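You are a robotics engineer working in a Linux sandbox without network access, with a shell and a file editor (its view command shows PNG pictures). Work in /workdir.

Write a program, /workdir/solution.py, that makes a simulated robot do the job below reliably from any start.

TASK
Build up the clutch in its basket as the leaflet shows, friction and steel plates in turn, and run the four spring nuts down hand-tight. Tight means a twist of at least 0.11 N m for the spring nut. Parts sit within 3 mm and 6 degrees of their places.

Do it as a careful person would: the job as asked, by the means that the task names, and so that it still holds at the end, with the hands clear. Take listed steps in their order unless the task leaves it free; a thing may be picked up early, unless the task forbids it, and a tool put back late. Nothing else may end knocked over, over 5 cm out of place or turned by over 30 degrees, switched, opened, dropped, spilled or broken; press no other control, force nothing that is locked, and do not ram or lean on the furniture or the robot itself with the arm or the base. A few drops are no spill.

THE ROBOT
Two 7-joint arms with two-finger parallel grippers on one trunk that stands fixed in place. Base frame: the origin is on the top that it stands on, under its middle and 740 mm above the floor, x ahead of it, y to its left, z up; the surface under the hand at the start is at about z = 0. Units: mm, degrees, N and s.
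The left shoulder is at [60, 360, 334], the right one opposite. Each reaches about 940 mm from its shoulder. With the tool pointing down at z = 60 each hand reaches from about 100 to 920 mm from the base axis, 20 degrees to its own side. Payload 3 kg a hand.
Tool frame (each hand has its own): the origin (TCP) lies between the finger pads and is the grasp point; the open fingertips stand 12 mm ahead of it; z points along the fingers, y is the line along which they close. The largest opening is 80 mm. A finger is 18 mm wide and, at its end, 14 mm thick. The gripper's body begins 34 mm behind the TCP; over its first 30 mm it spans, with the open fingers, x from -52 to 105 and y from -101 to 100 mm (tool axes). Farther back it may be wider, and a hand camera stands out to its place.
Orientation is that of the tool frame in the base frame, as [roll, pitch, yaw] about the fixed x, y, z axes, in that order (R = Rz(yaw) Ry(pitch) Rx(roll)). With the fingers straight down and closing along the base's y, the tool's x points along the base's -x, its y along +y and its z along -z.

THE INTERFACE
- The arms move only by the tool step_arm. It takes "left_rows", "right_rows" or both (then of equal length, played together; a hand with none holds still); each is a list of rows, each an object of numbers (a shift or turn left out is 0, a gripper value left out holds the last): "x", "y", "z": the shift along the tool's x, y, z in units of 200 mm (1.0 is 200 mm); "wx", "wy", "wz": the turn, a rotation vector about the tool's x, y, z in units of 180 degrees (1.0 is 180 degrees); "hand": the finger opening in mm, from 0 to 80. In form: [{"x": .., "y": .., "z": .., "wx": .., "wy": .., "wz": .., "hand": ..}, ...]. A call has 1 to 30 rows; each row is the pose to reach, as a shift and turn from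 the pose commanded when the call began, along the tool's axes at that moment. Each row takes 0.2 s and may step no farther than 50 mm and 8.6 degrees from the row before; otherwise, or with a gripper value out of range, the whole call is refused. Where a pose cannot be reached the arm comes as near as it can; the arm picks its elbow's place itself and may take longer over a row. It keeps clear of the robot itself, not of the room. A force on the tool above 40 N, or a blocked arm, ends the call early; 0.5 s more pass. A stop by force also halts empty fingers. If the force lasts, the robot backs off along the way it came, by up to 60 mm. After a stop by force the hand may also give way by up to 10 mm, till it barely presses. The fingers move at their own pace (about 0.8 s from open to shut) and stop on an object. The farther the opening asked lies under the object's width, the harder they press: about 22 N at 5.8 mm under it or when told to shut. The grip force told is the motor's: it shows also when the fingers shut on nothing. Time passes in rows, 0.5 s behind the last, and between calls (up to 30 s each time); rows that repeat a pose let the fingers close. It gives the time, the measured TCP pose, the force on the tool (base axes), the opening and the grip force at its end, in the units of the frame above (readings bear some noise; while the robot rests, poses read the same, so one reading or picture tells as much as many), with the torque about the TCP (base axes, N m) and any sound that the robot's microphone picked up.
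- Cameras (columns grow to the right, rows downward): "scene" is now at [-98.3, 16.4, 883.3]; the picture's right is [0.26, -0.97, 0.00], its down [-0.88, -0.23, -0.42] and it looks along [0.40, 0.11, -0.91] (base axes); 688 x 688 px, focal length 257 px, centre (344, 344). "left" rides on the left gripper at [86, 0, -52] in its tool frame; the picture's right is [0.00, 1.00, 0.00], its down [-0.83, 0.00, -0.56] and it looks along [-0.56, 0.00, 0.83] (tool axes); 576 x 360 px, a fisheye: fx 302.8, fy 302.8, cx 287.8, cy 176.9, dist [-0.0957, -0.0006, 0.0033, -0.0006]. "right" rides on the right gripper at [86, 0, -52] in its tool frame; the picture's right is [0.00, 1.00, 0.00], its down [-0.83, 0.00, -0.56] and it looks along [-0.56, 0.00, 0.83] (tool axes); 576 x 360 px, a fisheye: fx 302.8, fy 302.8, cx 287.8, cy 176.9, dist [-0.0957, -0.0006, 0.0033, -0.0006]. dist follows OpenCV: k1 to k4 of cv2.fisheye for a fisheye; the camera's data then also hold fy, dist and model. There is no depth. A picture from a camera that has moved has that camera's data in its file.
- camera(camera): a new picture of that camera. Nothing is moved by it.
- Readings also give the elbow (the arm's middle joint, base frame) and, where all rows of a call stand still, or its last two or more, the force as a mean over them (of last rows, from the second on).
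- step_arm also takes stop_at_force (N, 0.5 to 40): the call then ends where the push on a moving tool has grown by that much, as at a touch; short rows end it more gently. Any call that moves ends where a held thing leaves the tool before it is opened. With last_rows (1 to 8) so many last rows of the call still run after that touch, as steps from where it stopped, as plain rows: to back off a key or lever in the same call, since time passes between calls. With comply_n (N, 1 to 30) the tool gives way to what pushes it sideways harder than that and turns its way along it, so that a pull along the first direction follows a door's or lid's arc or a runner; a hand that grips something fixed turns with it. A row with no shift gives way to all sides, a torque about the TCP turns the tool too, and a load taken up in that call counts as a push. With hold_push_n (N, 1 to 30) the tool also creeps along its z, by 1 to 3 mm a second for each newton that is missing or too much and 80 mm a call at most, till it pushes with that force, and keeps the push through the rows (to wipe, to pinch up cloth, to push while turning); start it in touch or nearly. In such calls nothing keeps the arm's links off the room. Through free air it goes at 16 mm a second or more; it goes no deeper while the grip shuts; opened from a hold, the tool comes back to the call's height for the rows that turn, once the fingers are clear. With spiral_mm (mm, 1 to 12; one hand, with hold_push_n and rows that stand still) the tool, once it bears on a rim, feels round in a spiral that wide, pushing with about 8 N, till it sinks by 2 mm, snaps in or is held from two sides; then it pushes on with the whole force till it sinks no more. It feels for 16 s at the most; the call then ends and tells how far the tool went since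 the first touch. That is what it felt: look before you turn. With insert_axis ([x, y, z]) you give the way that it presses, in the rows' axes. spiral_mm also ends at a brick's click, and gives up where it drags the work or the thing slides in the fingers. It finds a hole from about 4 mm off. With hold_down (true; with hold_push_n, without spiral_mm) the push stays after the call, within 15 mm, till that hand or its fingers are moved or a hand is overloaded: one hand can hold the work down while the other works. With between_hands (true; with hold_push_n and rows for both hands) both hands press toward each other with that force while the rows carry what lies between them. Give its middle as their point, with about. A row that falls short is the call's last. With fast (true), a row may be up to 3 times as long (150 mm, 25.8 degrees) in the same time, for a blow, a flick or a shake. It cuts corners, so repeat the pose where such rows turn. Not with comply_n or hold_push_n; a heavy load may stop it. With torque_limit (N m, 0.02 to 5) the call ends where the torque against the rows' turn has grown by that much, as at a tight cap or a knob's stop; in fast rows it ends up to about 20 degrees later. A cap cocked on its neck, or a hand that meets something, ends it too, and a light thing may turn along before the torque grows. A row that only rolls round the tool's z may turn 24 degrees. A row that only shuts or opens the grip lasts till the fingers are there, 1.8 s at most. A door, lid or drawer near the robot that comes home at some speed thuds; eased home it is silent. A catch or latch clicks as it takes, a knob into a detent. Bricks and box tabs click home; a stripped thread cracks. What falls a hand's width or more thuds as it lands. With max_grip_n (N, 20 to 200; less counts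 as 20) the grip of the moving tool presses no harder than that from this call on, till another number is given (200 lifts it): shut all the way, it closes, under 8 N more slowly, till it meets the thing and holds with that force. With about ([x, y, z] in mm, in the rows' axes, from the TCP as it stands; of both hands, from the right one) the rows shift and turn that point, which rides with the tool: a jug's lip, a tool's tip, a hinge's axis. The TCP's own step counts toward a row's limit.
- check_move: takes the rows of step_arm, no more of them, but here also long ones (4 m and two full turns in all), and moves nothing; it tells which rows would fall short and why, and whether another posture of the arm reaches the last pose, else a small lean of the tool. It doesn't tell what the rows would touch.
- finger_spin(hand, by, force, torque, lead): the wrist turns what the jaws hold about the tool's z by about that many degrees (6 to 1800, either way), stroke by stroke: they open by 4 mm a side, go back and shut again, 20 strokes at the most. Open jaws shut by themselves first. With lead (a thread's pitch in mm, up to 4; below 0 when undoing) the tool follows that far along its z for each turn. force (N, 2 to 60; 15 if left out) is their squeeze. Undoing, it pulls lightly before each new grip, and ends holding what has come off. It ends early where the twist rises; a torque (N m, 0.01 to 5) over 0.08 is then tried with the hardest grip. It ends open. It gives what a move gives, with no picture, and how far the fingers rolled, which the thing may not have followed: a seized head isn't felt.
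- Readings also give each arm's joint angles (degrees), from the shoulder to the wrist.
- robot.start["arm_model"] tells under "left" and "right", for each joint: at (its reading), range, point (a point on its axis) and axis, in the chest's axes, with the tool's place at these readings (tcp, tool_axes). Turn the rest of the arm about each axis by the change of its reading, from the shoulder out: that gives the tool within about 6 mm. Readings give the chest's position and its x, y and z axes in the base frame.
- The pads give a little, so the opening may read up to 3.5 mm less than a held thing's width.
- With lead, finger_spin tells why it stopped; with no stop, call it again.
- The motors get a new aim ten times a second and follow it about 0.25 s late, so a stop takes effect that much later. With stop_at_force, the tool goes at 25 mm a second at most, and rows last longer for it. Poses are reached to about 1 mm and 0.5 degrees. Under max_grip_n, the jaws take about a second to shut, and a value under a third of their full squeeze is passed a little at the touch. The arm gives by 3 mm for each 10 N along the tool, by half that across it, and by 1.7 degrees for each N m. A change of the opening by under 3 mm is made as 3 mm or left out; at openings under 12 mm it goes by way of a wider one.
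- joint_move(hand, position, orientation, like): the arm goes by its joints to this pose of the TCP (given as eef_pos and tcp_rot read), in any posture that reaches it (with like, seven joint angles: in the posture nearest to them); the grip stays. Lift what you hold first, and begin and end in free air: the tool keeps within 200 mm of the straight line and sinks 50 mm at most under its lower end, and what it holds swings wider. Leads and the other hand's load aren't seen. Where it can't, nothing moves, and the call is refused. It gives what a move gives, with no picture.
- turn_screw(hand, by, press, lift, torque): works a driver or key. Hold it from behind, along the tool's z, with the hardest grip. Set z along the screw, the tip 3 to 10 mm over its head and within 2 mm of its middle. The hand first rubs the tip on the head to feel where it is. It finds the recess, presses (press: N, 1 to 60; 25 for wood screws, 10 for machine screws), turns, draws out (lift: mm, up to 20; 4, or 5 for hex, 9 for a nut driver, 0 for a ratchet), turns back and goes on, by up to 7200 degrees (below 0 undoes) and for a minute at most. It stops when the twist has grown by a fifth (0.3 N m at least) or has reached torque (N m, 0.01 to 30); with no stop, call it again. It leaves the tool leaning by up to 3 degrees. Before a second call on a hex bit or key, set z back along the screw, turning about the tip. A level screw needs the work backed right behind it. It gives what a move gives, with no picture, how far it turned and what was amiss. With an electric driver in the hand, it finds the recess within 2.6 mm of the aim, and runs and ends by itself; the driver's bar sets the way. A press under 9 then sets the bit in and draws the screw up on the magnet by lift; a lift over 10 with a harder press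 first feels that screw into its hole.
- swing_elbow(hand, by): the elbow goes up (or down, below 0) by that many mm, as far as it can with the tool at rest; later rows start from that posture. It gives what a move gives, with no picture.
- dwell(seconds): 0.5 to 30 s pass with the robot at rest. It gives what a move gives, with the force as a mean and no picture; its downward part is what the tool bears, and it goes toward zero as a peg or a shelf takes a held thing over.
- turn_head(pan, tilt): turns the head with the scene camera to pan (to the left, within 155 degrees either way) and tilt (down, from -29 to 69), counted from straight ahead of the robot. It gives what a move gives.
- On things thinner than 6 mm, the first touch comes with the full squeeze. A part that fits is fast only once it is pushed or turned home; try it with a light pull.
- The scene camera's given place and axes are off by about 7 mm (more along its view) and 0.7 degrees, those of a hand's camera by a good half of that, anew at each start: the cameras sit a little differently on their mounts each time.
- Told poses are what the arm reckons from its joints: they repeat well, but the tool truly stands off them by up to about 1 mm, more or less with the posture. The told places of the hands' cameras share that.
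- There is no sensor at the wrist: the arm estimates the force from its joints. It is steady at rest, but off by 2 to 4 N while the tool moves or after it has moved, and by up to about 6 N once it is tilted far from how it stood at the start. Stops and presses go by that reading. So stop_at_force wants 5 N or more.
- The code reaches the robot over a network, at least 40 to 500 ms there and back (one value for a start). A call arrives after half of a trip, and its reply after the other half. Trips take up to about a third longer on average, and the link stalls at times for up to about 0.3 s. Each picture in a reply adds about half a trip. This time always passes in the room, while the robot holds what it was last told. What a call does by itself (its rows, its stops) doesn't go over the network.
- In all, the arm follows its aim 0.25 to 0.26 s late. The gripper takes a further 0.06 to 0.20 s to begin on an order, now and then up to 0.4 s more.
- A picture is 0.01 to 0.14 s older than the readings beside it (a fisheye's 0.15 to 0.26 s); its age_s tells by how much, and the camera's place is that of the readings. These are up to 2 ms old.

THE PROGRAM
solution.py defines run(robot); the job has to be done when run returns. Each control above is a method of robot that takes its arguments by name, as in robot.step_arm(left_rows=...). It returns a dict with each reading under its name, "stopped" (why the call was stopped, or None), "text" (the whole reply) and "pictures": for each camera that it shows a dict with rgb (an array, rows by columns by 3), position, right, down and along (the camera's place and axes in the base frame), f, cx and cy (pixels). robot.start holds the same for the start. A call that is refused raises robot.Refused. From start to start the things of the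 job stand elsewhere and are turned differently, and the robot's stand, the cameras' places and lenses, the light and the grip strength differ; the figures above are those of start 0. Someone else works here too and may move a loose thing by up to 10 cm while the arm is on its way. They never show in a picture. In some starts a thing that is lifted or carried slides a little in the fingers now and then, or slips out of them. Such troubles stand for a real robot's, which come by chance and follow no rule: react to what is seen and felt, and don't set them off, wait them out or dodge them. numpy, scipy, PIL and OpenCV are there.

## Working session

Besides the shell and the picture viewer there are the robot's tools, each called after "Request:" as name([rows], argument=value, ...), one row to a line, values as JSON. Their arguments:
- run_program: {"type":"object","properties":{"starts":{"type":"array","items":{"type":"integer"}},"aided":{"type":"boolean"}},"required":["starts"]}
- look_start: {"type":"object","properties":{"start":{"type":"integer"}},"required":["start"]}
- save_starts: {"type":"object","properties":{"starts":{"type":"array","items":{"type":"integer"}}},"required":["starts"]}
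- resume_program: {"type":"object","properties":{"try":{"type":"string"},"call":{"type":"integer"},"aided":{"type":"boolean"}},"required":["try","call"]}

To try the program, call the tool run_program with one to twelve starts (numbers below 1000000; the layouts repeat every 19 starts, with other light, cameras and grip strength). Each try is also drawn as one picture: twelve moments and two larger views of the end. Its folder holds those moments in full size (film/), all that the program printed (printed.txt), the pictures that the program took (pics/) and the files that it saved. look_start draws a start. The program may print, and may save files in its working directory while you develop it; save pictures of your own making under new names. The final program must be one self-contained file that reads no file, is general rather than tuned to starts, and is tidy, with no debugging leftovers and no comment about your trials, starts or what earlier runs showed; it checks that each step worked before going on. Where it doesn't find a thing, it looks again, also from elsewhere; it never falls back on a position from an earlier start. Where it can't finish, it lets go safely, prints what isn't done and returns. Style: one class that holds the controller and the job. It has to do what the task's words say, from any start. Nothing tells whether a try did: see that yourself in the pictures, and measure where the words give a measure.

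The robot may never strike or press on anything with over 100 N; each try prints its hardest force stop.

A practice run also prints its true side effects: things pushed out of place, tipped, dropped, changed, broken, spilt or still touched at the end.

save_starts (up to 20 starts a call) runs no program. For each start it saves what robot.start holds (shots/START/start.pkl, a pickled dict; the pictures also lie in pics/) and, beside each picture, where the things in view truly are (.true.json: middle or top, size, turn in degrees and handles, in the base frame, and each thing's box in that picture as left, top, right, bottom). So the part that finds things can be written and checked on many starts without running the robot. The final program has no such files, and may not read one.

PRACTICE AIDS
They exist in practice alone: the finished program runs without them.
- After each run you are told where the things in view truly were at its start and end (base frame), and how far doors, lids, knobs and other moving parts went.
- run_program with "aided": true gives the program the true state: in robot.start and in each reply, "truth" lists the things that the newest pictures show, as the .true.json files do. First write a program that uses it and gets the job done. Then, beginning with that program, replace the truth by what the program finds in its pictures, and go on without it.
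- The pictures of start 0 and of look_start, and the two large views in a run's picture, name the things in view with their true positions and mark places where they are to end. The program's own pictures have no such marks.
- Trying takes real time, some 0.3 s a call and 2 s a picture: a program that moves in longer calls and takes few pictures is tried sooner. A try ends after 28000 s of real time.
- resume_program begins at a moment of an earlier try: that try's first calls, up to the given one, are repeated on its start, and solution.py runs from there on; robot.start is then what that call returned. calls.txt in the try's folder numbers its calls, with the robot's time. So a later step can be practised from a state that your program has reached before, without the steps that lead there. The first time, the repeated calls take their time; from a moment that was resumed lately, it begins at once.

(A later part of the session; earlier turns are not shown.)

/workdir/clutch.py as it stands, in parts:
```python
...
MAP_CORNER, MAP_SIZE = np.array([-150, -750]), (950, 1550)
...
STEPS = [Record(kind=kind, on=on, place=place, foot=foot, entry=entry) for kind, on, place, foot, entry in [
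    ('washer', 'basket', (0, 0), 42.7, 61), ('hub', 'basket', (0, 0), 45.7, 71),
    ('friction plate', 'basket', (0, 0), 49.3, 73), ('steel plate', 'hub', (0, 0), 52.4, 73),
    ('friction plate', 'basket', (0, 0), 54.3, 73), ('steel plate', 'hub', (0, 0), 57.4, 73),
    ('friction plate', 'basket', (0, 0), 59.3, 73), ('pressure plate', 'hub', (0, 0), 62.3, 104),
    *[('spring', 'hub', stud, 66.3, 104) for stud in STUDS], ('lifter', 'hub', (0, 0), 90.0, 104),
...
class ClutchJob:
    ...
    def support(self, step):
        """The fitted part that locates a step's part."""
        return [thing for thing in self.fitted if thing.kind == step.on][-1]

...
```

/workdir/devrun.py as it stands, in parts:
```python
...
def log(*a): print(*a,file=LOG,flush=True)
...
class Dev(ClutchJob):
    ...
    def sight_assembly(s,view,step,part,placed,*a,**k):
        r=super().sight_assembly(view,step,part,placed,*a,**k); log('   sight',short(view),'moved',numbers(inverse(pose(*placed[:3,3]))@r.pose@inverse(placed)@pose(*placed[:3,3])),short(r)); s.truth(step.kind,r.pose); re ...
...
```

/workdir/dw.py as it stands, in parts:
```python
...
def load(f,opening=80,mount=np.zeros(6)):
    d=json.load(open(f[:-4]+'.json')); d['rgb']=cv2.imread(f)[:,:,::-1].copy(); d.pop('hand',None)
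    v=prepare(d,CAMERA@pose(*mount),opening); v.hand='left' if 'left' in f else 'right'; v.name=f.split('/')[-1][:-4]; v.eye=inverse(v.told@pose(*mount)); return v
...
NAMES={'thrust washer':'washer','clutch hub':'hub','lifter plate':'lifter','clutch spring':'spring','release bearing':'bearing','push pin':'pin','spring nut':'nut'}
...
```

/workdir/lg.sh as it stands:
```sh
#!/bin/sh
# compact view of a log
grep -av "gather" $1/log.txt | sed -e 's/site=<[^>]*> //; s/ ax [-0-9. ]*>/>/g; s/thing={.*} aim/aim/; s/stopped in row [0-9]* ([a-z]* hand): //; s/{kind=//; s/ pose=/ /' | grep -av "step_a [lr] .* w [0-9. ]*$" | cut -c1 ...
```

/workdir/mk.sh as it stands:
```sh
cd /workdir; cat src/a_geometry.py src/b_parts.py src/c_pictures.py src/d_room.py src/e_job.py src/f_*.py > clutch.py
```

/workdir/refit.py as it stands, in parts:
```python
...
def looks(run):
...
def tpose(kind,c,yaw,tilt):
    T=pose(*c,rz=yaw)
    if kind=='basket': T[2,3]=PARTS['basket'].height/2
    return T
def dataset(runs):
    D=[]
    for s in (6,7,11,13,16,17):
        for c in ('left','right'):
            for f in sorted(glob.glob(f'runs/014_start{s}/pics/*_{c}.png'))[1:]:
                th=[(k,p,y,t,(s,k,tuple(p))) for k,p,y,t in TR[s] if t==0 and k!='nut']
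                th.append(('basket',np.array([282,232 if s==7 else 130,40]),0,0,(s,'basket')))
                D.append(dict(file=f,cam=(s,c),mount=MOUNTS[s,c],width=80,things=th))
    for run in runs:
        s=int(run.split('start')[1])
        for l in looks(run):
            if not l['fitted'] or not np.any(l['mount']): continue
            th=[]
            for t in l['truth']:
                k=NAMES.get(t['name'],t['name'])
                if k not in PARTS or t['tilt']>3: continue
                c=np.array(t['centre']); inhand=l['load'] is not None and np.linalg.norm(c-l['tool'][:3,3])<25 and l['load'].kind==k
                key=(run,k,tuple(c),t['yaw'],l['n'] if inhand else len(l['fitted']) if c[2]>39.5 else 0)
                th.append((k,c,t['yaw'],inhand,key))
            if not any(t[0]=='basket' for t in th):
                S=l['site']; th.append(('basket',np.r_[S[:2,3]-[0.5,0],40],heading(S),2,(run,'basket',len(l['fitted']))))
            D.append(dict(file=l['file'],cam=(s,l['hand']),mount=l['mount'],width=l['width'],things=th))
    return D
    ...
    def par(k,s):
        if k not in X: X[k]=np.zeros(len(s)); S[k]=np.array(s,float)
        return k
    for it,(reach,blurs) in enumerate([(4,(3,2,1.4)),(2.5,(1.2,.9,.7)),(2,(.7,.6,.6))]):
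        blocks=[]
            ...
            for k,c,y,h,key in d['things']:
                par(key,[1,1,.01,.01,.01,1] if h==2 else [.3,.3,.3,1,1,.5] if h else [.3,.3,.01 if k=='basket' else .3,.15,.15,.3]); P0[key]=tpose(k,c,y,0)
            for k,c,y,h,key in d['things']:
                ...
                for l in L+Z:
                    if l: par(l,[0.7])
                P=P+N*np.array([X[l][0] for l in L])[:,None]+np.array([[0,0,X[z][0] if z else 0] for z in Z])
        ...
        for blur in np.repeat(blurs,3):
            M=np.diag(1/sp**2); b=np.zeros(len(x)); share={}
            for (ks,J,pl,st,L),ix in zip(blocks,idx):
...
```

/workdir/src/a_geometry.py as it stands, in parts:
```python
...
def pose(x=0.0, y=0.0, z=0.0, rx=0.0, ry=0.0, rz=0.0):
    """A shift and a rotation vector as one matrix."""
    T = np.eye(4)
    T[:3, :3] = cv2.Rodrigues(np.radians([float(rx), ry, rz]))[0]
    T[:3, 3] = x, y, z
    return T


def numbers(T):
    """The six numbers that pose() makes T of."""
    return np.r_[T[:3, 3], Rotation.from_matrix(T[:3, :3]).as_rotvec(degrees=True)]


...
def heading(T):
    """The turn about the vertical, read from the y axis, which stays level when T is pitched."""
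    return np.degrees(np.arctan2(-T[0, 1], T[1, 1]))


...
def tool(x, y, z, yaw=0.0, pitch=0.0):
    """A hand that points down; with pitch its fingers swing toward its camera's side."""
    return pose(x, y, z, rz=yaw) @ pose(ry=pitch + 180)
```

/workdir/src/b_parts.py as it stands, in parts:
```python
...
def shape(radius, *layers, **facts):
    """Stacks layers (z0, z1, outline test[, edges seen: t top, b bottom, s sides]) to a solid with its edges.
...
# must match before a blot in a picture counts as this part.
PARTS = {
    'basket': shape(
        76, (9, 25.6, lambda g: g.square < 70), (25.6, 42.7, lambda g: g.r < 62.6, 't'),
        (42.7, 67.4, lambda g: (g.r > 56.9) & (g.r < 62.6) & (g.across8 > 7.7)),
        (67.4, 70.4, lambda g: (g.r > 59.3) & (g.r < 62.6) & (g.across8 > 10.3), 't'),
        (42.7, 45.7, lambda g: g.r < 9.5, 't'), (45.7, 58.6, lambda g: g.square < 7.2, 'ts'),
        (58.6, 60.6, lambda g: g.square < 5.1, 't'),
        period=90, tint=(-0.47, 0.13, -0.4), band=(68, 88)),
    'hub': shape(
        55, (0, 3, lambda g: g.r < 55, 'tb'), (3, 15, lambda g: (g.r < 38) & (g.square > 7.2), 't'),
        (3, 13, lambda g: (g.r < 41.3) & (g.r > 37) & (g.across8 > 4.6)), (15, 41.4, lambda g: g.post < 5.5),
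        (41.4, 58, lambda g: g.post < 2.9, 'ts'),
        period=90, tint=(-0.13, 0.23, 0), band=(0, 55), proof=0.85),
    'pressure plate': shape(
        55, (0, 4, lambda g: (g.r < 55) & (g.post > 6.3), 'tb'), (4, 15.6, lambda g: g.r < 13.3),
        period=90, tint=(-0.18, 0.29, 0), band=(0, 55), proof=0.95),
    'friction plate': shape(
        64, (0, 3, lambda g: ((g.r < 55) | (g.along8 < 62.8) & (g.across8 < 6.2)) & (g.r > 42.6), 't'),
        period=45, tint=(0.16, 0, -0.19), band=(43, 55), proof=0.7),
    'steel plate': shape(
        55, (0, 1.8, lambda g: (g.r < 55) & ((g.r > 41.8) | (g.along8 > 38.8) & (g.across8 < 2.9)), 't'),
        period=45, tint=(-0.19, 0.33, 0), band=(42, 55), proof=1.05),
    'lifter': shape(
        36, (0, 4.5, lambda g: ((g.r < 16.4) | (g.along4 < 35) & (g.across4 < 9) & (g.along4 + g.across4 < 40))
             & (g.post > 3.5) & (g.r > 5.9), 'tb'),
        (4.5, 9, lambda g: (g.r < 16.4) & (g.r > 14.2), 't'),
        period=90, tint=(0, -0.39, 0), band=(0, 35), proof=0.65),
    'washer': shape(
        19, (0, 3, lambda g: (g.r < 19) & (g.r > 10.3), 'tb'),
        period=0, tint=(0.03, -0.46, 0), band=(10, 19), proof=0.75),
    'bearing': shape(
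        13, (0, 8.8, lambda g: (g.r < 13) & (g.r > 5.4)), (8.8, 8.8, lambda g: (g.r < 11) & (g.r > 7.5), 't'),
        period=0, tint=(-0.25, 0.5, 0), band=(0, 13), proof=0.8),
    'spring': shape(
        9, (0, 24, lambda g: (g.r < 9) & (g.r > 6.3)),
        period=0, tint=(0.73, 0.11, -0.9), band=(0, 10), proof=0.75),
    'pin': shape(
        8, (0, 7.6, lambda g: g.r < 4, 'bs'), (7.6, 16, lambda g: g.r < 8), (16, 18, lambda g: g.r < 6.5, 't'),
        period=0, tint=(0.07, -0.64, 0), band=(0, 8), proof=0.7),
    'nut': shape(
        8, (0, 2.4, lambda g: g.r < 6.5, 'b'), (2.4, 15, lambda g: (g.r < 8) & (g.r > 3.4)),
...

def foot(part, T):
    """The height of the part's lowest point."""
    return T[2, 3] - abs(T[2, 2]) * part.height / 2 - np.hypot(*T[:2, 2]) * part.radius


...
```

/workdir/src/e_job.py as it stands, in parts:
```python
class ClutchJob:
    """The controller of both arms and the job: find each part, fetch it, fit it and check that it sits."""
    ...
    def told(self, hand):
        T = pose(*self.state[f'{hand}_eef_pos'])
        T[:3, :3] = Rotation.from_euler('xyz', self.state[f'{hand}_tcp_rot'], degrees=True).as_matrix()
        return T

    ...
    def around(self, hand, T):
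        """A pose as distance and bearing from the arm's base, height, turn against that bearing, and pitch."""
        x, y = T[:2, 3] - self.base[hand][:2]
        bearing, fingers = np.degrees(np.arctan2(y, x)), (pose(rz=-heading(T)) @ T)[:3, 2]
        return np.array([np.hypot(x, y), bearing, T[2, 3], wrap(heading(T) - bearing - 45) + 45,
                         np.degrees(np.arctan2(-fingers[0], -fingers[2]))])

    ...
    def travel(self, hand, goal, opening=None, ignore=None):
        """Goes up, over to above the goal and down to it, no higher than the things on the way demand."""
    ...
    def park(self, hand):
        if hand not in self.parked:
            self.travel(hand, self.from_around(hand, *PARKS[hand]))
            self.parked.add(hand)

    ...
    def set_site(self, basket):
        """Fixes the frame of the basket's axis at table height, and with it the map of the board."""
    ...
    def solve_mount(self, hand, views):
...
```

View /workdir/v/a.png

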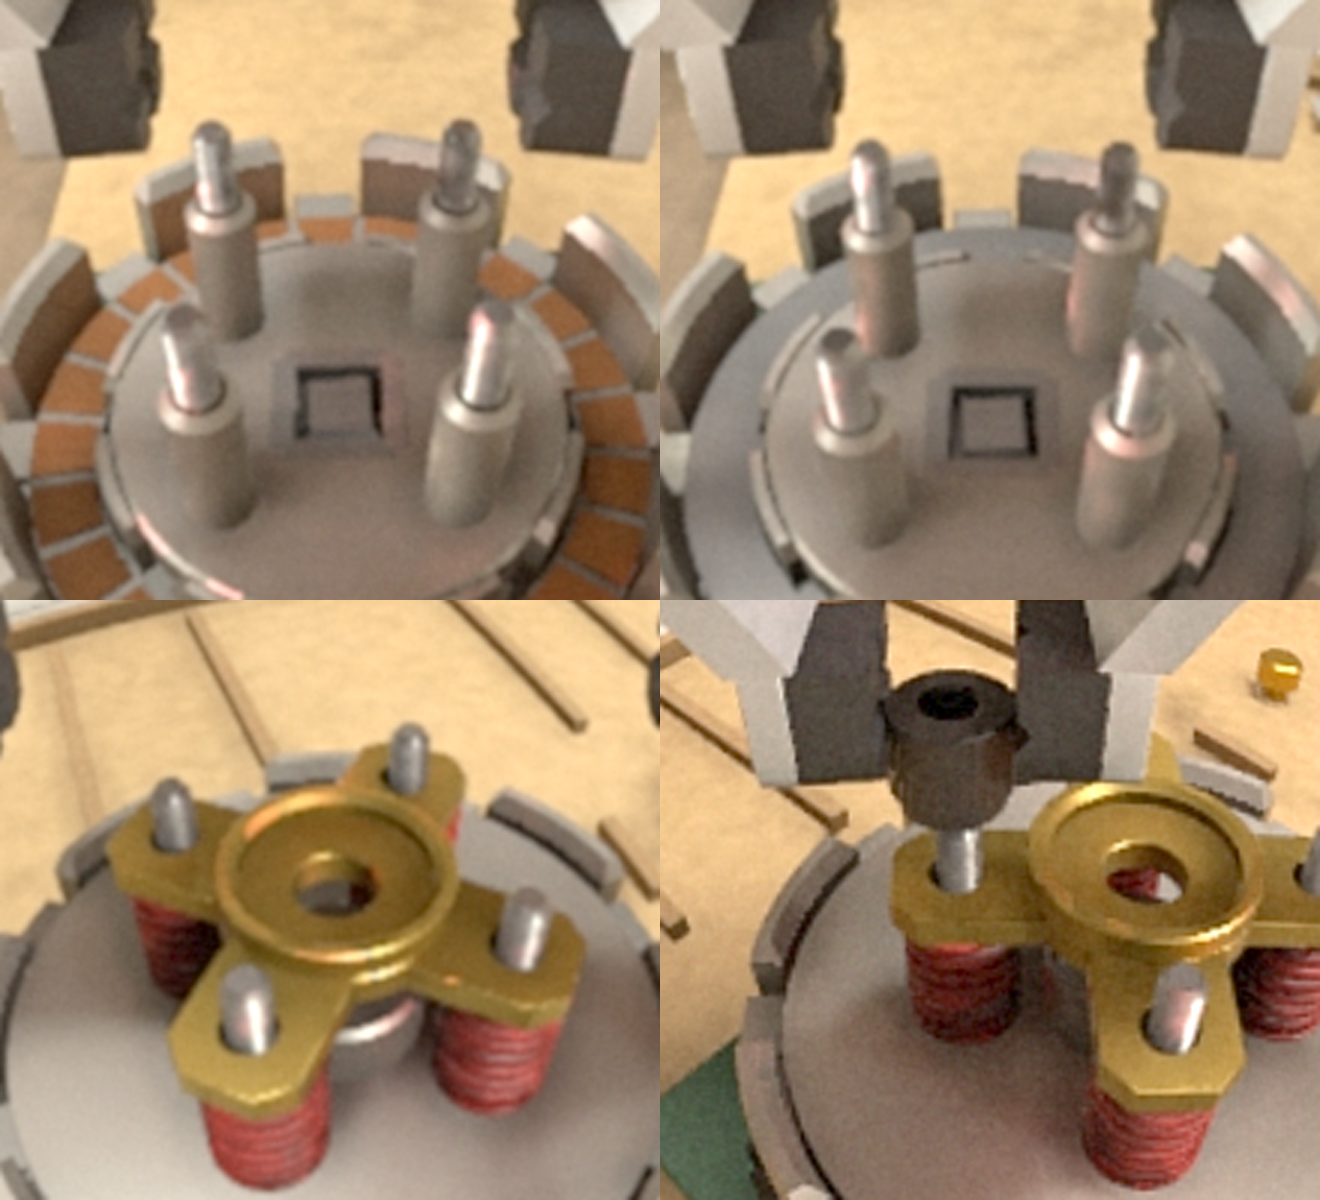

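```bash
cd /workdir; python3 - <<'E'
s=open('src/b_parts.py').read()
old=s[s.index("PARTS = {"):s.index("def foot(")]
new='''PARTS = {
    'basket': shape(
        76, (9, 25.5, lambda g: g.square < 70), (25.5, 42.7, lambda g: g.r < 63, 't'),
        (42.7, 67.6, lambda g: (g.r > 56.8) & (g.r < 63) & (g.across8 > 7.9)),
        (67.6, 71, lambda g: (g.r > 59.6) & (g.r < 62.1) & (g.across8 > 10.3), 't'),
        (42.7, 43.5, lambda g: g.r < 10, 't'), (43.5, 59, lambda g: g.square < 7.3, 'ts'),
        (59, 61, lambda g: g.square < 5.2, 't'),
        period=90, tint=(-0.47, 0.13, -0.4), band=(68, 88)),
    'hub': shape(
        55, (0, 3, lambda g: g.r < 55, 'tb'), (3, 14.8, lambda g: (g.r < 38.4) & (g.square > 7.3), 't'),
        (3, 13, lambda g: (g.r < 41.2) & (g.r > 37) & (g.across8 > 4.5)), (14.8, 41.4, lambda g: g.post < 5.6),
        (41.4, 56, lambda g: g.post < 3, 's'), (56, 58.5, lambda g: g.post < 2, 't'),
        period=90, tint=(-0.13, 0.23, 0), band=(0, 55), proof=0.85),
    'pressure plate': shape(
        55.5, (0, 3.8, lambda g: (g.r < 55.3) & (g.post > 6.3), 'tb'), (3.8, 15.8, lambda g: g.r < 13.2),
        period=90, tint=(-0.18, 0.29, 0), band=(0, 55), proof=0.95),
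    'friction plate': shape(
        64, (0, 3, lambda g: ((g.r < 55.4) | (g.along8 < 63.3) & (g.across8 < 6.3)) & (g.r > 43), 't'),
        period=45, tint=(0.16, 0, -0.19), band=(43, 55), proof=0.7),
    'steel plate': shape(
        55.5, (0, 1.6, lambda g: (g.r < 55.5) & ((g.r > 42.1) | (g.along8 > 39) & (g.across8 < 3)), 't'),
        period=45, tint=(-0.19, 0.33, 0), band=(42, 55), proof=1.05),
    'lifter': shape(
        36, (0, 4.2, lambda g: (g.along4 < 35) & (g.across4 < 9) & (g.along4 + g.across4 < 40) & (g.post > 3.5)
             & (g.r > 16), 'tb'),
        (0, 7, lambda g: (g.r < 16.4) & (g.r > 5.9), ''), (7, 7, lambda g: g.r < 5.9, 't'),
        (7, 9.5, lambda g: (g.r < 16.2) & (g.r > 14.2), 't'),
        period=90, tint=(0, -0.39, 0), band=(0, 35), proof=0.65),
    'washer': shape(
        19, (0, 3, lambda g: (g.r < 19) & (g.r > 10.4), 'tb'),
        period=0, tint=(0.03, -0.46, 0), band=(10, 19), proof=0.75),
    'bearing': shape(
        13, (0, 8.8, lambda g: (g.r < 13) & (g.r > 5.4)), (8.8, 8.8, lambda g: (g.r < 11) & (g.r > 7.5), 't'),
        period=0, tint=(-0.25, 0.5, 0), band=(0, 13), proof=0.8),
    'spring': shape(
        9, (0, 24, lambda g: (g.r < 8.95) & (g.r > 6.5)),
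        period=0, tint=(0.73, 0.11, -0.9), band=(0, 10), proof=0.75),
    'pin': shape(
        8, (0, 7.6, lambda g: g.r < 4.2, 'bs'), (7.6, 16, lambda g: g.r < 7.9), (16, 18, lambda g: g.r < 6.5, 't'),
        period=0, tint=(0.07, -0.64, 0), band=(0, 8), proof=0.7),
    'nut': shape(
        8, (0, 2.4, lambda g: g.r < 6.5, 'b'), (2.4, 15, lambda g: (g.r < 7.9) & (g.r > 3.3)),
        period=0, tint=(-0.1, 0.16, -0.65), band=(0, 8), proof=0.7)}


'''
s=s.replace(old,new); open('src/b_parts.py','w').write(s)
s=open('refit.py').read()
s=s.replace("    if kind=='basket': T[2,3]=PARTS['basket'].height/2\n","    h=PARTS[kind].height/2\n    if kind=='basket': T[2,3]=h\n    elif c[2]<39.5 and not tilt: T[2,3]=min((0,9,16),key=lambda l:abs(l+h-c[2]))+h\n    elif kind=='hub': T[2,3]-=0.25\n")
s=s.replace("[.3,.3,.01 if k=='basket' else .3,.15,.15,.3]); P0[key]=tpose(k,c,y,0)","[.3,.3,.03 if c[2]<40.5 else .3,.15,.15,.3]); P0[key]=tpose(k,c,y,h)")
s=s.replace("[(4,(3,2,1.4)),(2.5,(1.2,.9,.7)),(2,(.7,.6,.6))]","[(3,(2,1.5,1.1)),(2,(1,.8,.7)),(2,(.6,.6,.6))]").replace("if l: par(l,[0.7])","if l: par(l,[0.7])").replace("            M=np.diag(1/sp**2); b=","            M=np.diag(1/np.where((sp==0.7)&(it==0),0.02,sp)**2); b=")
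s=s.replace("        for l in looks(run):\n","        for l in looks(run):\n            if l['n']>560: continue\n")
open('refit.py','w').write(s)
E
sh mk.sh; timeout 560 python3 refit.py 017_start0 019_start0 020_start0
```

```text
205 views
iter 0 3470 24.202522657
iter 1 3470 46.601931686
iter 2 3471 70.958200125
f% [-0.18 -0.13 -0.23 -0.01 -0.11 -0.19 -0.11 -0.07 -0.05 -0.09 -0.12 -0.04 -0.24 -0.05]
('m', (6, 'left')) [ 0.05  0.71  0.47  0.12 -0.   -0.17]
('m', (6, 'right')) [-0.14  0.29  0.27 -0.01 -0.   -0.22]
('m', (0, 'right')) [ 0.69  0.35  0.29  0.08 -0.11  0.05]
('m', (0, 'left')) [ 0.27  0.65 -0.31  0.13 -0.09 -0.18]
view rms [0.29 0.23 0.2  0.05 0.05 0.04]

 basket 9.0: dz sq70 -1.12; sq70 -0.76 (0.58,5622); 
 basket 25.5: dz sq70 -0.02; sq70 +0.09 (0.70,16660); 
 basket 42.7: dz r57 +0.02; dz r63 -0.77; dz s +0.04; r57 +0.06 (0.52,4525); r63 +0.08 (0.56,10294); side +0.05 (0.37,1280); 
 basket 43.5: dz r10 -0.89; r10 +0.07 (0.40,944); 
 basket 59.0: dz sq7 -0.05; sq7 -0.05 (0.37,1576); 
 basket 61.0: dz sq5 +0.08; sq5 -0.06 (0.48,1233); 
 basket 67.6: dz r57 -0.06; dz r63 +3.25; dz s -0.14; r57 -0.01 (0.53,10971); r63 -0.90 (0.57,6410); side +0.02 (0.35,3923); 
 basket 71.0: dz r60 -0.19; dz r62 -0.20; dz s -0.27; r60 -0.45 (0.55,9835); r62 -0.01 (0.71,10671); side +0.15 (0.20,650); 
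 basket wall: r10 -0.03 (0.30,265); r57 -0.16 (0.29,13233); r58 -1.32 (0.27,987); r59 -1.31 (0.40,565); r62 -1.31 (0.37,1736); r63 +0.12 (0.38,13177); r9 -0.31 (0.18,28); sq7 -0.05 (0.43,735); sq70 -0.42 (0.71,1348); 
 bearing 0.0: dz r -0.09; r13 -0.10 (0.70,657); r5 -0.11 (0.33,99); 
 bearing 8.8: dz r -0.05; r11 -0.10 (0.74,1066); r13 -1.04 (0.30,1247); r5 +0.32 (0.37,539); r8 -0.28 (0.69,747); 
 bearing wall: r13 -0.15 (0.42,247); r5 -0.06 (0.51,12); 
 friction plate 3.0: dz r -0.66; dz s -1.04; r43 +0.06 (0.49,5743); r55 +0.04 (0.45,6630); r63 +0.10 (0.60,4604); side -0.02 (0.47,4249); 
 hub 0.0: dz r +2.08; r55 -0.03 (0.57,2341); 
 hub 3.0: dz r -0.43; dz s +0.30; r41 +0.01 (0.52,1685); r55 +0.04 (0.66,4434); side +0.03 (0.30,208); 
 hub 13.0: dz r +2.51; dz s -0.17; r41 -0.24 (0.47,3839); side -0.12 (0.21,609); 
 hub 14.8: dz p +0.69; dz r -0.71; dz s +0.54; post5 -0.03 (0.65,158); post6 -0.04 (0.56,2047); r38 +0.04 (0.32,5272); sq7 -0.08 (0.66,1241); 
 hub 41.4: dz p +0.40; post5 +0.03 (0.39,354); post6 -0.00 (0.40,3946); 
 hub 58.5: dz p -0.10; post2 +0.08 (0.34,529); 
 hub wall: post3 +0.01 (0.36,4464); post5 +0.04 (0.50,410); post6 -0.03 (0.51,6428); r41 +0.64 (0.32,2078); 
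 lifter 0.0: dz p +3.67; dz r -0.49; dz s -0.48; post4 +0.31 (0.29,1421); r35 -0.40 (0.40,974); side -0.39 (0.41,4860); 
 lifter 4.2: dz p +0.24; dz r +0.13; dz s +0.18; post4 -0.03 (0.80,4941); r16 -0.13 (0.52,561); r35 +0.03 (0.75,2150); side -0.04 (0.70,9687); 
 lifter 7.0: dz r -2.41; r6 -0.04 (0.78,2221); 
 lifter 9.5: dz p -0.51; dz r -0.55; post2 -0.37 (0.70,82); post4 -2.13 (0.70,163); r14 +0.01 (0.32,5163); r16 +0.23 (0.42,5968); 
 nut 0.0: dz r +0.22; r6 +0.20 (0.75,231); 
 nut 2.4: dz r -1.61; r8 -0.79 (0.55,486); 
 nut 15.0: dz r -0.35; r3 -0.08 (0.56,418); r8 +0.07 (0.62,907); 
 nut wall: r3 +0.02 (0.51,4); r8 +0.02 (0.68,412); 
 pin 0.0: dz r +0.08; r4 -0.23 (0.47,292); 
 pin 7.6: dz r -0.10; r8 -0.11 (0.67,623); 
 pin 16.0: dz r +0.04; r8 +0.06 (0.52,898); 
 pin 18.0: dz r -0.28; r6 -0.04 (0.52,946); 
 pin wall: r4 +0.30 (0.50,102); r8 -0.07 (0.69,356); 
 pressure plate 0.0: dz p -0.19; dz r +3.46; post6 +0.27 (0.28,300); r55 -0.07 (0.79,2566); 
 pressure plate 3.8: dz p -0.09; dz r -0.02; post5 -0.36 (0.36,17); post6 -0.07 (0.64,1042); r13 +0.29 (0.37,646); r55 +0.00 (0.71,7678); 
 pressure plate 15.8: dz p +0.13; dz r +0.16; post5 +0.58 (0.49,55); r13 -0.61 (0.41,1370); 
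 pressure plate wall: r13 +0.29 (0.32,421); 
 spring 0.0: dz r +0.16; r7 +0.30 (0.43,95); r9 -0.03 (0.74,3297); 
 spring 24.0: dz r -0.40; r7 -0.01 (0.65,2723); r9 +0.11 (0.58,3939); 
 spring wall: r7 +0.01 (0.90,156); r9 -0.07 (0.75,4909); 
 steel plate 1.6: dz r -0.66; dz s -0.55; r39 +0.01 (0.60,409); r42 +0.01 (0.66,2622); r55 +0.01 (0.67,5302); side +0.05 (0.25,348); 
 washer 0.0: dz r +0.87; r10 +0.18 (0.63,1117); r19 -0.20 (0.70,2030); 
 washer 3.0: dz r -1.43; r10 -0.02 (0.68,2261); r19 +0.15 (0.70,4143); 
```

```bash
cd /workdir; python3 - <<'E'
s=open('src/b_parts.py').read()
def rep(a,b):
    global s
    assert a in s,a
    s=s.replace(a,b)
rep("(9, 25.5, lambda g: g.square < 70), (25.5, 42.7, lambda g: g.r < 63, 't'),\n        (42.7, 67.6,","(9, 25.5, lambda g: g.square < 70, 't'), (25.5, 42.4, lambda g: g.r < 63, 't'),\n        (42.4, 67.5,")
rep("(67.6, 71, lambda g: (g.r > 59.6) & (g.r < 62.1)","(67.5, 70.8, lambda g: (g.r > 59.2) & (g.r < 62.1)")
rep("(42.7, 43.5, lambda g: g.r < 10, 't'), (43.5, 59, lambda g: g.square < 7.3, 'ts'),\n        (59, 61,","(42.4, 59, lambda g: g.square < 7.25, 'ts'), (59, 61,")
rep("(3, 14.8, lambda g: (g.r < 38.4)","(3, 15.2, lambda g: (g.r < 38.4)"); rep("(14.8, 41.4,","(15.2, 41.8,"); rep("(41.4, 56,","(41.8, 56,")
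rep("(0, 3, lambda g: ((g.r < 55.4) | (g.along8 < 63.3) & (g.across8 < 6.3)) & (g.r > 43), 't'),","(0, 2.3, lambda g: ((g.r < 55.45) | (g.along8 < 63.4) & (g.across8 < 6.3)) & (g.r > 43), 't'),\n        (2.3, 3, lambda g: (g.r < 55) & (g.r > 43.5), ''),")
rep("(0, 1.6, lambda g: (g.r < 55.5) & ((g.r > 42.1) | (g.along8 > 39) & (g.across8 < 3)), 't'),","(0, 1, lambda g: (g.r < 55.5) & ((g.r > 42.1) | (g.along8 > 39) & (g.across8 < 3)), 't'),\n        (1, 1.8, lambda g: (g.r < 55) & (g.r > 42.6), ''),")
a=s.index("        36, (0, 4.2"); b=s.index("        period=90, tint=(0, -0.39")
s=s[:a]+'''        36, (0, 4.4, lambda g: ((g.r < 16.4) | (g.along4 < 35) & (g.across4 < 9) & (g.along4 + g.across4 < 40))
             & (g.post > 3.5) & (g.r > 5.9), 'tb'),
        (4.4, 9.2, lambda g: (g.r < 16.4) & (g.r > 14.2), 't'),
'''+s[b:]
open('src/b_parts.py','w').write(s)
E
sh mk.sh; cat > /tmp/a.py <<'E'
import sys; sys.path.insert(0,'/workdir')
from refit import *
X,D=pickle.load(open('refit.pkl','rb'))
L={l['n']:l for r in('017_start0',) for l in looks(r)}; print(list(L))
j=ClutchJob.__new__(ClutchJob); j.floor=np.zeros(MAP_SIZE,np.float32); j.mount={}
for hand,ns in (('right',(11,13,15,17)),('left',(25,27,29,31))):
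    j.set_site(pose(282.5,130.5))
    vs=[load(L[n]['file']) for n in ns]; print(j.solve_mount(hand,vs),numbers(j.mount[hand]),j.site[:2,3]); print('   old',L[78]['mount'] if hand=='right' else '', 'BA',numbers(pose(*[d for d in D if d['cam']==(0,hand)][0]['mount'])@pose(*X['m',(0,hand)])))
# hover views with new mounts
for r,ns in (('017_start0',(44,61,78,84,90)),('019_start0',(78,108,139,157,175,192,224,242,502))):
    L={l['n']:l for l in looks(r)}
    for n in ns:
        l=L[n]; h=l['hand']; v=load(l['file'],l['width'],numbers(j.mount[h])); j.fitted=l['fitted']; j.seen_site={h:l['site']}; step=STEPS[len(j.fitted)-1]
        s=j.sight_assembly(v,step,PARTS[step.kind],l['tool']@l['load'].held,(1,1,.3,.4,.4,.7))
        t={NAMES.get(t['name'],t['name']):t['centre'] for t in l['truth'] if t['centre'][2]>39 and (t['centre'][2]>65 or 'plate' not in t['name'])}
        print(n,step.kind,s.pose[:3,3],t.get(step.kind),'support',s.support[:3,3],'%.1f'%heading(s.support),t.get(step.on),s.shares)
E
python3 /tmp/a.py
```

```text
[3, 5, 7, 9, 11, 13, 15, 17, 21, 23, 25, 27, 29, 31, 35, 39, 44, 49, 52, 56, 61, 66, 69, 73, 78, 84, 90]
True [ 0.91 -0.98  1.68 -0.32 -0.06  0.17] [282.78 130.01]
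   old [ 0.75 -1.22  1.72 -0.35 -0.01  0.08] BA [ 1.44 -0.86  2.01 -0.27 -0.13  0.13]
True [-4.52  1.35 -2.51 -0.33 -0.04 -0.06] [282.5 130.5]
   old  BA [-4.37  1.59 -3.08 -0.31 -0.1  -0.07]
44 washer [283.88 132.02  66.68] [282.0, 131.0, 67.0] support [282.75 130.01  35.35] -0.1 [282.0, 130.0, 40.0] [0.3  0.49]
61 hub [283.6  129.55 104.49] [283.0, 130.0, 105.0] support [282.84 130.06  35.51] 0.1 [282.0, 130.0, 40.0] [0.32 0.52]
78 friction plate [282.65 130.41  78.26] [282.0, 130.0, 78.0] support [282.74 130.2   35.33] -0.0 [282.0, 130.0, 40.0] [0.56 0.46]
84 friction plate [281.74 131.9   78.47] [281.0, 132.0, 78.0] support [282.69 130.17  35.27] -0.1 [282.0, 130.0, 40.0] [0.53 0.47]
90 friction plate [281.82 131.82  78.67] [281.0, 132.0, 78.0] support [282.62 129.85  35.34] -0.0 [282.0, 130.0, 40.0] [0.53 0.47]
78 friction plate [283.55 130.86  78.46] [283.0, 131.0, 78.0] support [282.74 130.    35.36] -0.0 [282.0, 130.0, 40.0] [0.54 0.47]
108 steel plate [283.51 130.25  77.86] [283.0, 130.0, 78.0] support [282.58 129.64  74.99] -1.1 [282.0, 129.0, 76.0] [0.58 0.32 0.5 ]
139 friction plate [283.75 130.13  77.97] [283.0, 130.0, 78.0] support [282.17 129.2   35.07] 1.5 None [0.58 0.44]
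157 steel plate [282.9  130.63  76.37] [282.0, 131.0, 77.0] support [282.77 129.81  74.9 ] -0.6 [282.0, 129.0, 76.0] [0.62 0.32 0.49]
175 friction plate [283.91 130.16  78.82] [283.0, 130.0, 79.0] support [282.44 129.34  34.95] 1.7 [282.0, 129.0, 40.0] [0.55 0.42]
192 pressure plate [284.11 129.54 114.21] [284.0, 130.0, 115.0] support [282.26 129.51  74.19] 2.2 [282.0, 129.0, 76.0] [0.53 0.24 0.43]
224 spring [302.1  148.03 118.97] [301.0, 148.0, 120.0] support [282.7  128.87  74.41] 0.3 [282.0, 129.0, 76.0] [0.48 0.38 0.55]
242 spring [265.83 111.02 119.88] [300.0, 147.0, 78.0] support [282.84 128.77  74.48] 0.1 [282.0, 129.0, 76.0] [0.52 0.33 0.52]
502 lifter [283.23 130.45 112.82] [283.0, 131.0, 113.0] support [282.62 129.27  74.66] 0.7 [282.0, 129.0, 76.0] [0.49 0.19 0.55]
```

```bash
cd /workdir; sh lg.sh runs/019_start0 215 | awk '/== step 11 /{p=1} /== step 13 /{p=0} p' | grep -v "check {" | grep -v "step_a l.*w [0-9.]* [0-9.]* *$"; sh lg.sh runs/019_start0 | awk '/== step 11 /{p=1} /== step 13 /{p=0} p' | grep "check {" | sed -e 's/.*check {.\(left\|right\)[^(]*(row [0-9]*: \([^;]*\);.*/\1 \2/' | sort | uniq -c
```

```text
== step 11 spring call 247 t 498 cpu 7
   plan  -> {pose=<103.5 -227.9 28.5 yaw -107.0 tilt 20.0> yaw=253.00 pitch=-20 width=17.30 opening=31.00 cost=18.64 hand=left aim=stand goal=<377.5 -229.3 37.9 yaw -30.0 tilt 20.0>}
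   seen view265 spring <102.88 -230.40 11.45 yaw -1.2 lean 0.6> share=0.74 range=134.81}
      truth spring [102.0, -231.0, 12.0] -36.0 0
   #267 t510 step_a l [103.0, -229.4, 57.5] F [1.3, 0.0, 0.1] M [0.21, 0.21, 0.0] w 31.5 0.0   {'left hand out of reach, approached as far as the arm can': "row 1 (row 1: the arm would meet the robot's body; short b
   lower left -> 29.28
   pick  -> False
== step 11 spring call 268 t 511 cpu 8
   plan  -> {pose=<102.5 -228.9 28.7 yaw -76.2 tilt 28.0> yaw=283.76 pitch=-28 width=17.30 opening=31.00 cost=19.74 hand=left aim=lay goal=<370.0 -164.4 24.6 yaw -120.0 tilt 52.0>}
   seen view300 spring <102.71 -230.75 11.16 yaw 1.0 lean 0.6> share=0.69 range=128.52}
      truth spring [102.0, -231.0, 12.0] -36.0 0
   lower left -> 0.31
   measure_hold  -> <6.55 0.60 16.50 yaw -76.0 lean 152.9>
   pick  -> True
   lower left -> -0.01
   seen view310 spring <377.04 -150.42 17.79 yaw 59.5 lean 90.0> share=0.43 range=158.08}
      truth spring [377.0, -151.0, 18.0] -30.0 90
== step 11 spring call 310 t 539 cpu 10
   plan  -> {pose=<377.0 -150.4 28.5 yaw 59.5 tilt 0.0> yaw=59.54 pitch=0 width=17.30 opening=31.00 cost=1.28 hand=right aim=lay goal=<433.2 -109.8 28.7 yaw 30.0 tilt 0.0>}
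   seen view319 spring <377.96 -150.51 17.18 yaw 60.0 lean 90.3> share=0.59 range=141.08}
      truth spring [377.0, -151.0, 18.0] -30.0 90
   #321 t558 step_a r [377.8, -150.5, 28.4] F [-0.3, -2.0, 1.8] M [0.32, 0.02, 0.29] w 30.6 0.2  FORCE 
   lower right -> -0.10
   measure_hold  -> <-0.13 -0.67 10.37 yaw -0.0 lean 88.8>
   pick  -> True
   lower right -> -0.42
   seen view329 spring <433.86 -109.98 17.04 yaw 29.9 lean 90.4> share=0.56 range=140.15}
      truth spring [433.0, -110.0, 18.0] -60.0 90
== step 11 spring call 329 t 569 cpu 11
   plan  -> {pose=<429.7 -112.4 26.1 yaw 29.9 tilt 28.0> yaw=29.90 pitch=-28 width=17.30 opening=31.00 cost=12.46 hand=right aim=stand goal=<433.4 -181.7 28.7 yaw 90.0 tilt 52.0>}
   seen view332 spring <434.06 -109.82 17.49 yaw 30.4 lean 90.7> share=0.62 range=121.24}
      truth spring [433.0, -110.0, 18.0] -60.0 90
   lower right -> 0.02
   measure_hold  -> <1.25 -0.55 9.35 yaw 0.3 lean 60.7>
   pick  -> True
   lower right -> 0.13
   seen view342 spring <433.90 -188.13 21.09 yaw -0.7 lean 0.3> share=0.76 range=155.53}
      truth spring [433.0, -188.0, 21.0] -33.0 0
== step 11 spring call 342 t 590 cpu 11
   plan  -> {pose=<433.9 -188.1 35.5 yaw 59.3 tilt 0.0> yaw=59.31 pitch=0 width=17.30 opening=31.00 cost=0.00 hand=right aim=fit goal=<264.0 148.2 92.7 yaw 135.1 tilt 0.3>}
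   seen view345 spring <433.93 -188.00 20.42 yaw -0.9 lean 0.7> share=0.60 range=143.67}
      truth spring [433.0, -188.0, 21.0] -33.0 0
   lower right -> 0.08
   measure_hold  -> <-0.4 -1.0 14.8 yaw 59.9 tilt 1.8>
   pick  -> True
   lower right -> 0.15
   sight view354 moved [-0.3  -0.33 -0.37 -0.57 -0.7  -0.05] {support=<282.47 129.32 74.27 yaw 0.5 lean 0.2> <264.60 148.90 119.43 yaw 74.9 lean 1.3> share=0.47 shares=[0.47 0.32 0.51]}
      truth spring [265.0, 148.0, 121.0] 42.0 1
   lower right -> 0.82
   sight view359 moved [ 1.34 -0.05 -0.59  0.72  0.56 -0.15] {support=<282.89 129.15 74.35 yaw 0.3 lean 0.2> <264.51 146.84 77.71 yaw 2.2 lean 0.9> share=0.62 shares=[0.62 0.35 0.5 ]}
      truth spring [264.0, 147.0, 78.0] 42.0 0
   install right -> True
== step 12 spring call 359 t 616 cpu 12
   plan  -> {pose=<178.4 -233.3 18.8 yaw -1.1 tilt 0.0> yaw=358.89 pitch=0 width=17.30 opening=31.00 cost=9.51 hand=left aim=lay goal=<378.2 -109.9 28.4 yaw 30.0 tilt 0.0>}
   seen view368 spring <178.62 -233.70 8.35 yaw -0.5 lean 90.6> share=0.60 range=144.07}
      truth spring [178.0, -234.0, 9.0] 90.0 90
   lower left -> 0.25
   measure_hold  -> <0.48 -0.32 10.73 yaw -0.3 lean 88.4>
   pick  -> True
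   lower left -> 0.04
   seen view378 spring <378.30 -111.27 17.24 yaw 30.3 lean 90.6> share=0.54 range=143.94}
      truth spring [378.0, -111.0, 18.0] 120.0 90
== step 12 spring call 378 t 650 cpu 13
   plan  -> {pose=<374.1 -113.7 26.3 yaw 30.3 tilt 28.0> yaw=30.26 pitch=-28 width=17.30 opening=31.00 cost=12.73 hand=right aim=stand goal=<433.4 -181.7 28.7 yaw 90.0 tilt 52.0>}
   gone view383 spring <378.30 -111.27 17.24 yaw 30.3 lean 90.6> share=0.54 range=143.94}
      truth spring [469.0, -96.0, 18.0] -78.0 90
   pick  -> False
== step 12 spring call 383 t 664 cpu 13
   new view385 spring <469.34 -95.67 17.80 yaw 10.6 lean 89.9> share=0.35 range=247.30}
   plan  -> {pose=<464.6 -96.6 26.9 yaw 10.6 tilt 28.0> yaw=10.59 pitch=-28 width=17.30 opening=31.00 cost=13.95 hand=right aim=stand goal=<433.1 -21.7 28.7 yaw 90.0 tilt 52.0>}
   seen view388 spring <470.20 -96.23 17.48 yaw 12.5 lean 90.5> share=0.66 range=122.08}
      truth spring [469.0, -96.0, 18.0] -78.0 90
   lower right -> 0.12
   measure_hold  -> <0.40 -0.60 9.64 yaw -0.2 lean 61.2>
   pick  -> True
   #394 t683 step_a r [459.1, -84.7, 48.1] F [0.4, 1.0, 1.6] M [-0.09, 0.02, -0.03] w 17.4 21.7   {'right hand out of reach, approached as far as the arm can': 'row 4 (row 4: joint 6, 7 at its end (1 is at the shoul
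   #395 t684 step_a r [458.6, -84.8, 46.0] F [-0.9, 2.2, 0.7] M [-0.21, 0.09, 0.01] w 17.4 22.0   {'right hand out of reach, approached as far as the arm can': 'row 2 (row 2: joint 6, 7 at its end (1 is at the shoul
   lower right -> 17.76
   #397 t686 step_a r [456.2, -85.4, 57.1] F [-1.5, -1.0, 0.9] M [0.19, -0.15, 0.31] w 39.3 0.0   {'right hand out of reach, approached as far as the arm can': 'row 2 (row 2: joint 6, 7 at its end (1 is at the shoul
   new view398 spring <454.83 -86.39 17.60 yaw 29.3 lean 90.6> share=0.62 range=115.56}
   gone view398 spring <460.42 -84.52 36.51 yaw 29.2 lean 106.1> share=0 range=0}
      truth spring [453.0, -87.0, 18.0] -61.0 90
== step 12 spring call 398 t 686 cpu 14
   #401 t689 step_a r [462.1, -102.1, 68.8] F [-0.2, -0.1, 0.8] M [-0.19, -0.06, 0.27] w 39.3 0.0   {'right hand out of reach, approached as far as the arm can': 'row 1 (row 1: joint 6, 7 at its end (1 is at the sho
   plan  -> {pose=<451.8 -88.1 27.8 yaw 29.3 tilt 20.0> yaw=29.26 pitch=-20 width=17.30 opening=31.00 cost=34.87 hand=right aim=lay goal=<375.2 -111.7 28.3 yaw 30.0 tilt 20.0>}
   seen view431 spring <454.96 -86.28 17.51 yaw 29.4 lean 90.2> share=0.69 range=127.26}
      truth spring [453.0, -87.0, 18.0] -61.0 90
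   #433 t705 step_a r [451.9, -87.5, 28.7] F [-1.4, -1.1, 2.6] M [-0.11, -0.12, 0.18] w 31.2 0.0  FORCE 
   lower right -> 0.92
   measure_hold  -> <0.99 -0.73 11.32 yaw -0.1 lean 69.3>
   pick  -> True
   #438 t712 step_a r [374.8, -111.5, 28.2] F [-1.2, -0.2, 4.1] M [0.02, 0.06, 0.24] w 17.1 22.1  FORCE 
   lower right -> 0.40
   seen view441 spring <375.13 -105.43 17.27 yaw 30.8 lean 90.7> share=0.61 range=127.44}
      truth spring [374.0, -106.0, 18.0] -60.0 90
== step 12 spring call 441 t 715 cpu 18
   plan  -> {pose=<371.0 -107.9 26.4 yaw 30.8 tilt 28.0> yaw=30.78 pitch=-28 width=17.30 opening=31.00 cost=21.47 hand=left aim=stand goal=<433.1 -37.9 28.6 yaw -90.0 tilt 52.0>}
   seen view448 spring <374.38 -105.28 17.53 yaw 29.9 lean 90.6> share=0.67 range=125.77}
      truth spring [374.0, -106.0, 18.0] -60.0 90
   lower left -> 0.18
   measure_hold  -> <0.65 -0.04 9.67 yaw -0.3 lean 60.7>
   pick  -> True
   lower left -> -0.24
   seen view458 spring <432.66 -33.70 21.19 yaw -0.6 lean 0.3> share=0.78 range=159.42}
      truth spring [432.0, -34.0, 21.0] 139.0 0
== step 12 spring call 458 t 748 cpu 19
   plan  -> {pose=<432.7 -33.7 35.6 yaw 74.4 tilt 0.0> yaw=74.43 pitch=0 width=17.30 opening=31.00 cost=0.00 hand=right aim=fit goal=<301.0 111.8 92.8 yaw 135.1 tilt 0.3>}
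   seen view463 spring <433.06 -34.24 20.66 yaw -0.5 lean 0.7> share=0.74 range=143.85}
      truth spring [432.0, -34.0, 21.0] 139.0 0
   lower right -> 0.74
   measure_hold  -> <-0.8 -1.1 15.3 yaw 74.7 tilt 1.2>
   pick  -> True
   lower right -> -0.05
   sight view472 moved [-0.09 -0.38 -0.16 -0.34 -0.28 -0.01] {support=<281.99 129.26 74.56 yaw 1.1 lean 0.2> <301.25 113.05 118.82 yaw 60.4 lean 0.5> share=0.61 shares=[0.61 0.24 0.39]}
      truth spring [301.0, 112.0, 120.0] -160.0 1
   lower right -> 1.01
   sight view477 moved [ 0.45 -1.05 -0.56  1.75  1.55 -0.09] {support=<282.30 129.60 74.51 yaw 1.6 lean 0.2> <301.62 110.62 77.74 yaw 2.0 lean 2.3> share=0.76 shares=[0.76 0.18 0.38]}
      truth spring [301.0, 111.0, 78.0] -160.0 0
   install right -> True
      1 left joint 6, 7 at its end (1 is at the shoulder)
     16 left the arm would meet the other arm
     47 left the arm would meet the robot's body
      1 right joint 3 at its end (1 is at the shoulder)
      6 right joint 3, 6 at its end (1 is at the shoulder)
      1 right joint 6 at its end (1 is at the shoulder)
     11 right joint 6, 7 at its end (1 is at the shoulder)
```

```bash
cd /workdir; cat > solution.py <<'E'
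import sys; sys.path.insert(0,'/workdir')
import devrun
from devrun import *
def hook(j):
    def st(h,tag):
        s=j.state; log(tag,h[0],'t%.0f'%j.robot.t,np.round(j.around(h,j.told(h))).astype(int),np.round(s[h+'_joint angles']).astype(int),np.round(s[h+'_elbow']).astype(int))
    def unwind(h):
        T=j.told(h); a=j.around(h,T)
        try: j.state=j.robot.joint_move(hand=h,position=j.state[h+'_eef_pos'],orientation=j.state[h+'_tcp_rot'],like=[-a[1],0,0,130,0,60,-a[3]])
        except j.robot.Refused as e: log(e)
        j.aim[h]=j.told(h); st(h,'  joint')
    def swing(h):
        j.state=j.robot.swing_elbow(hand=h,by=200); j.aim[h]=j.told(h); st(h,'  swing')
    h='right'; st(h,'start'); st('left','start')
    seq=[tool(460,130,80,90),tool(282,130,130,90),tool(460,450,80,90),tool(282,130,130,135),tool(300,-200,80,30),tool(282,130,130,45),tool(430,-110,80,30,-28),tool(433,-182,60,90,52),tool(200,-92,80,60),tool(282,130,130,135)]
    for T in seq: j.travel(h,T); st(h,'go')
    j.park(h); st(h,'park'); swing(h); unwind(h)
    for T in seq: j.travel(h,T); st(h,'go'); swing(h)
    j.park(h); st(h,'park'); unwind(h)
    h='left'
    for T in [tool(318,498,80,87),tool(282,130,130,0),tool(272,-246,80,-30),tool(282,130,130,-45),tool(105,-126,80,-45),tool(378,-110,80,-30)]: j.travel(h,T); st(h,'go'); st('right','   other')
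    swing(h); j.park(h); st(h,'park'); unwind(h)
def run(robot): devrun.run(robot,resume='017_start0/job_66.pkl',hook=hook)
E
```

```text
(no output)
```

Request:
resume_program(try="017_start0", call=66)

```text
start 0: the program ran to its end; ended at 278 s after 46 calls; force stops 0; side effects: none; picture: runs/023_start0/film.png
truly, at the start (base frame, mm): thrust washer middle [340.0, 5.0, 18.0], turned -90.0 degrees; clutch hub middle [282.0, 323.0, 39.0], turned 170.0 degrees; friction plate middle [460.0, 450.0, 18.0], turned -90.0 degrees; steel plate middle [460.0, -30.0, 17.0], turned -90.0 degrees; friction plate middle [460.0, 290.0, 18.0], turned -90.0 degrees; steel plate middle [460.0, -190.0, 17.0], turned -90.0 degrees; friction plate middle [460.0, 130.0, 18.0], turned -90.0 degrees; pressure plate middle [318.0, 498.0, 17.0], turned 87.0 degrees; lifter plate middle [260.0, -5.0, 14.0], turned -90.0 degrees; clutch spring middle [203.0, -92.0, 21.0], turned -116.0 degrees; clutch spring middle [102.0, -231.0, 12.0], turned -36.0 degrees; clutch spring middle [178.0, -234.0, 9.0], turned 90.0 degrees; clutch spring middle [105.0, -126.0, 12.0], turned -68.0 degrees; release bearing middle [321.0, -99.0, 14.0], turned -180.0 degrees; push pin middle [352.0, -55.0, 18.0], turned -16.0 degrees; spring nut middle [309.0, -243.0, 17.0], turned -23.0 degrees
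truly, at the end (base frame, mm): clutch hub middle [282.0, 130.0, 76.0], turned -180.0 degrees; friction plate middle [460.0, 450.0, 18.0], turned -90.0 degrees; steel plate middle [460.0, -30.0, 17.0], turned -90.0 degrees; friction plate middle [460.0, 290.0, 18.0], turned -90.0 degrees; steel plate middle [460.0, -190.0, 17.0], turned -90.0 degrees; friction plate middle [460.0, 130.0, 18.0], turned -90.0 degrees; pressure plate middle [318.0, 498.0, 17.0], turned 87.0 degrees; lifter plate middle [260.0, -5.0, 14.0], turned -90.0 degrees; clutch spring middle [203.0, -92.0, 21.0], turned -116.0 degrees; clutch spring middle [178.0, -234.0, 9.0], turned 90.0 degrees; release bearing middle [324.0, -190.0, 14.0], turned 179.0 degrees; push pin middle [352.0, -55.0, 18.0], turned -16.0 degrees; spring nut middle [309.0, -243.0, 17.0], turned -23.0 degrees; spring nut middle [272.0, -246.0, 17.0], turned 116.0 degrees; spring nut middle [234.0, -234.0, 17.0], turned -139.0 degrees; spring nut middle [291.0, -309.0, 8.0], turned -30.0 degrees
fitted 2 calls 112 t 278 cpu 1 mem 143
```

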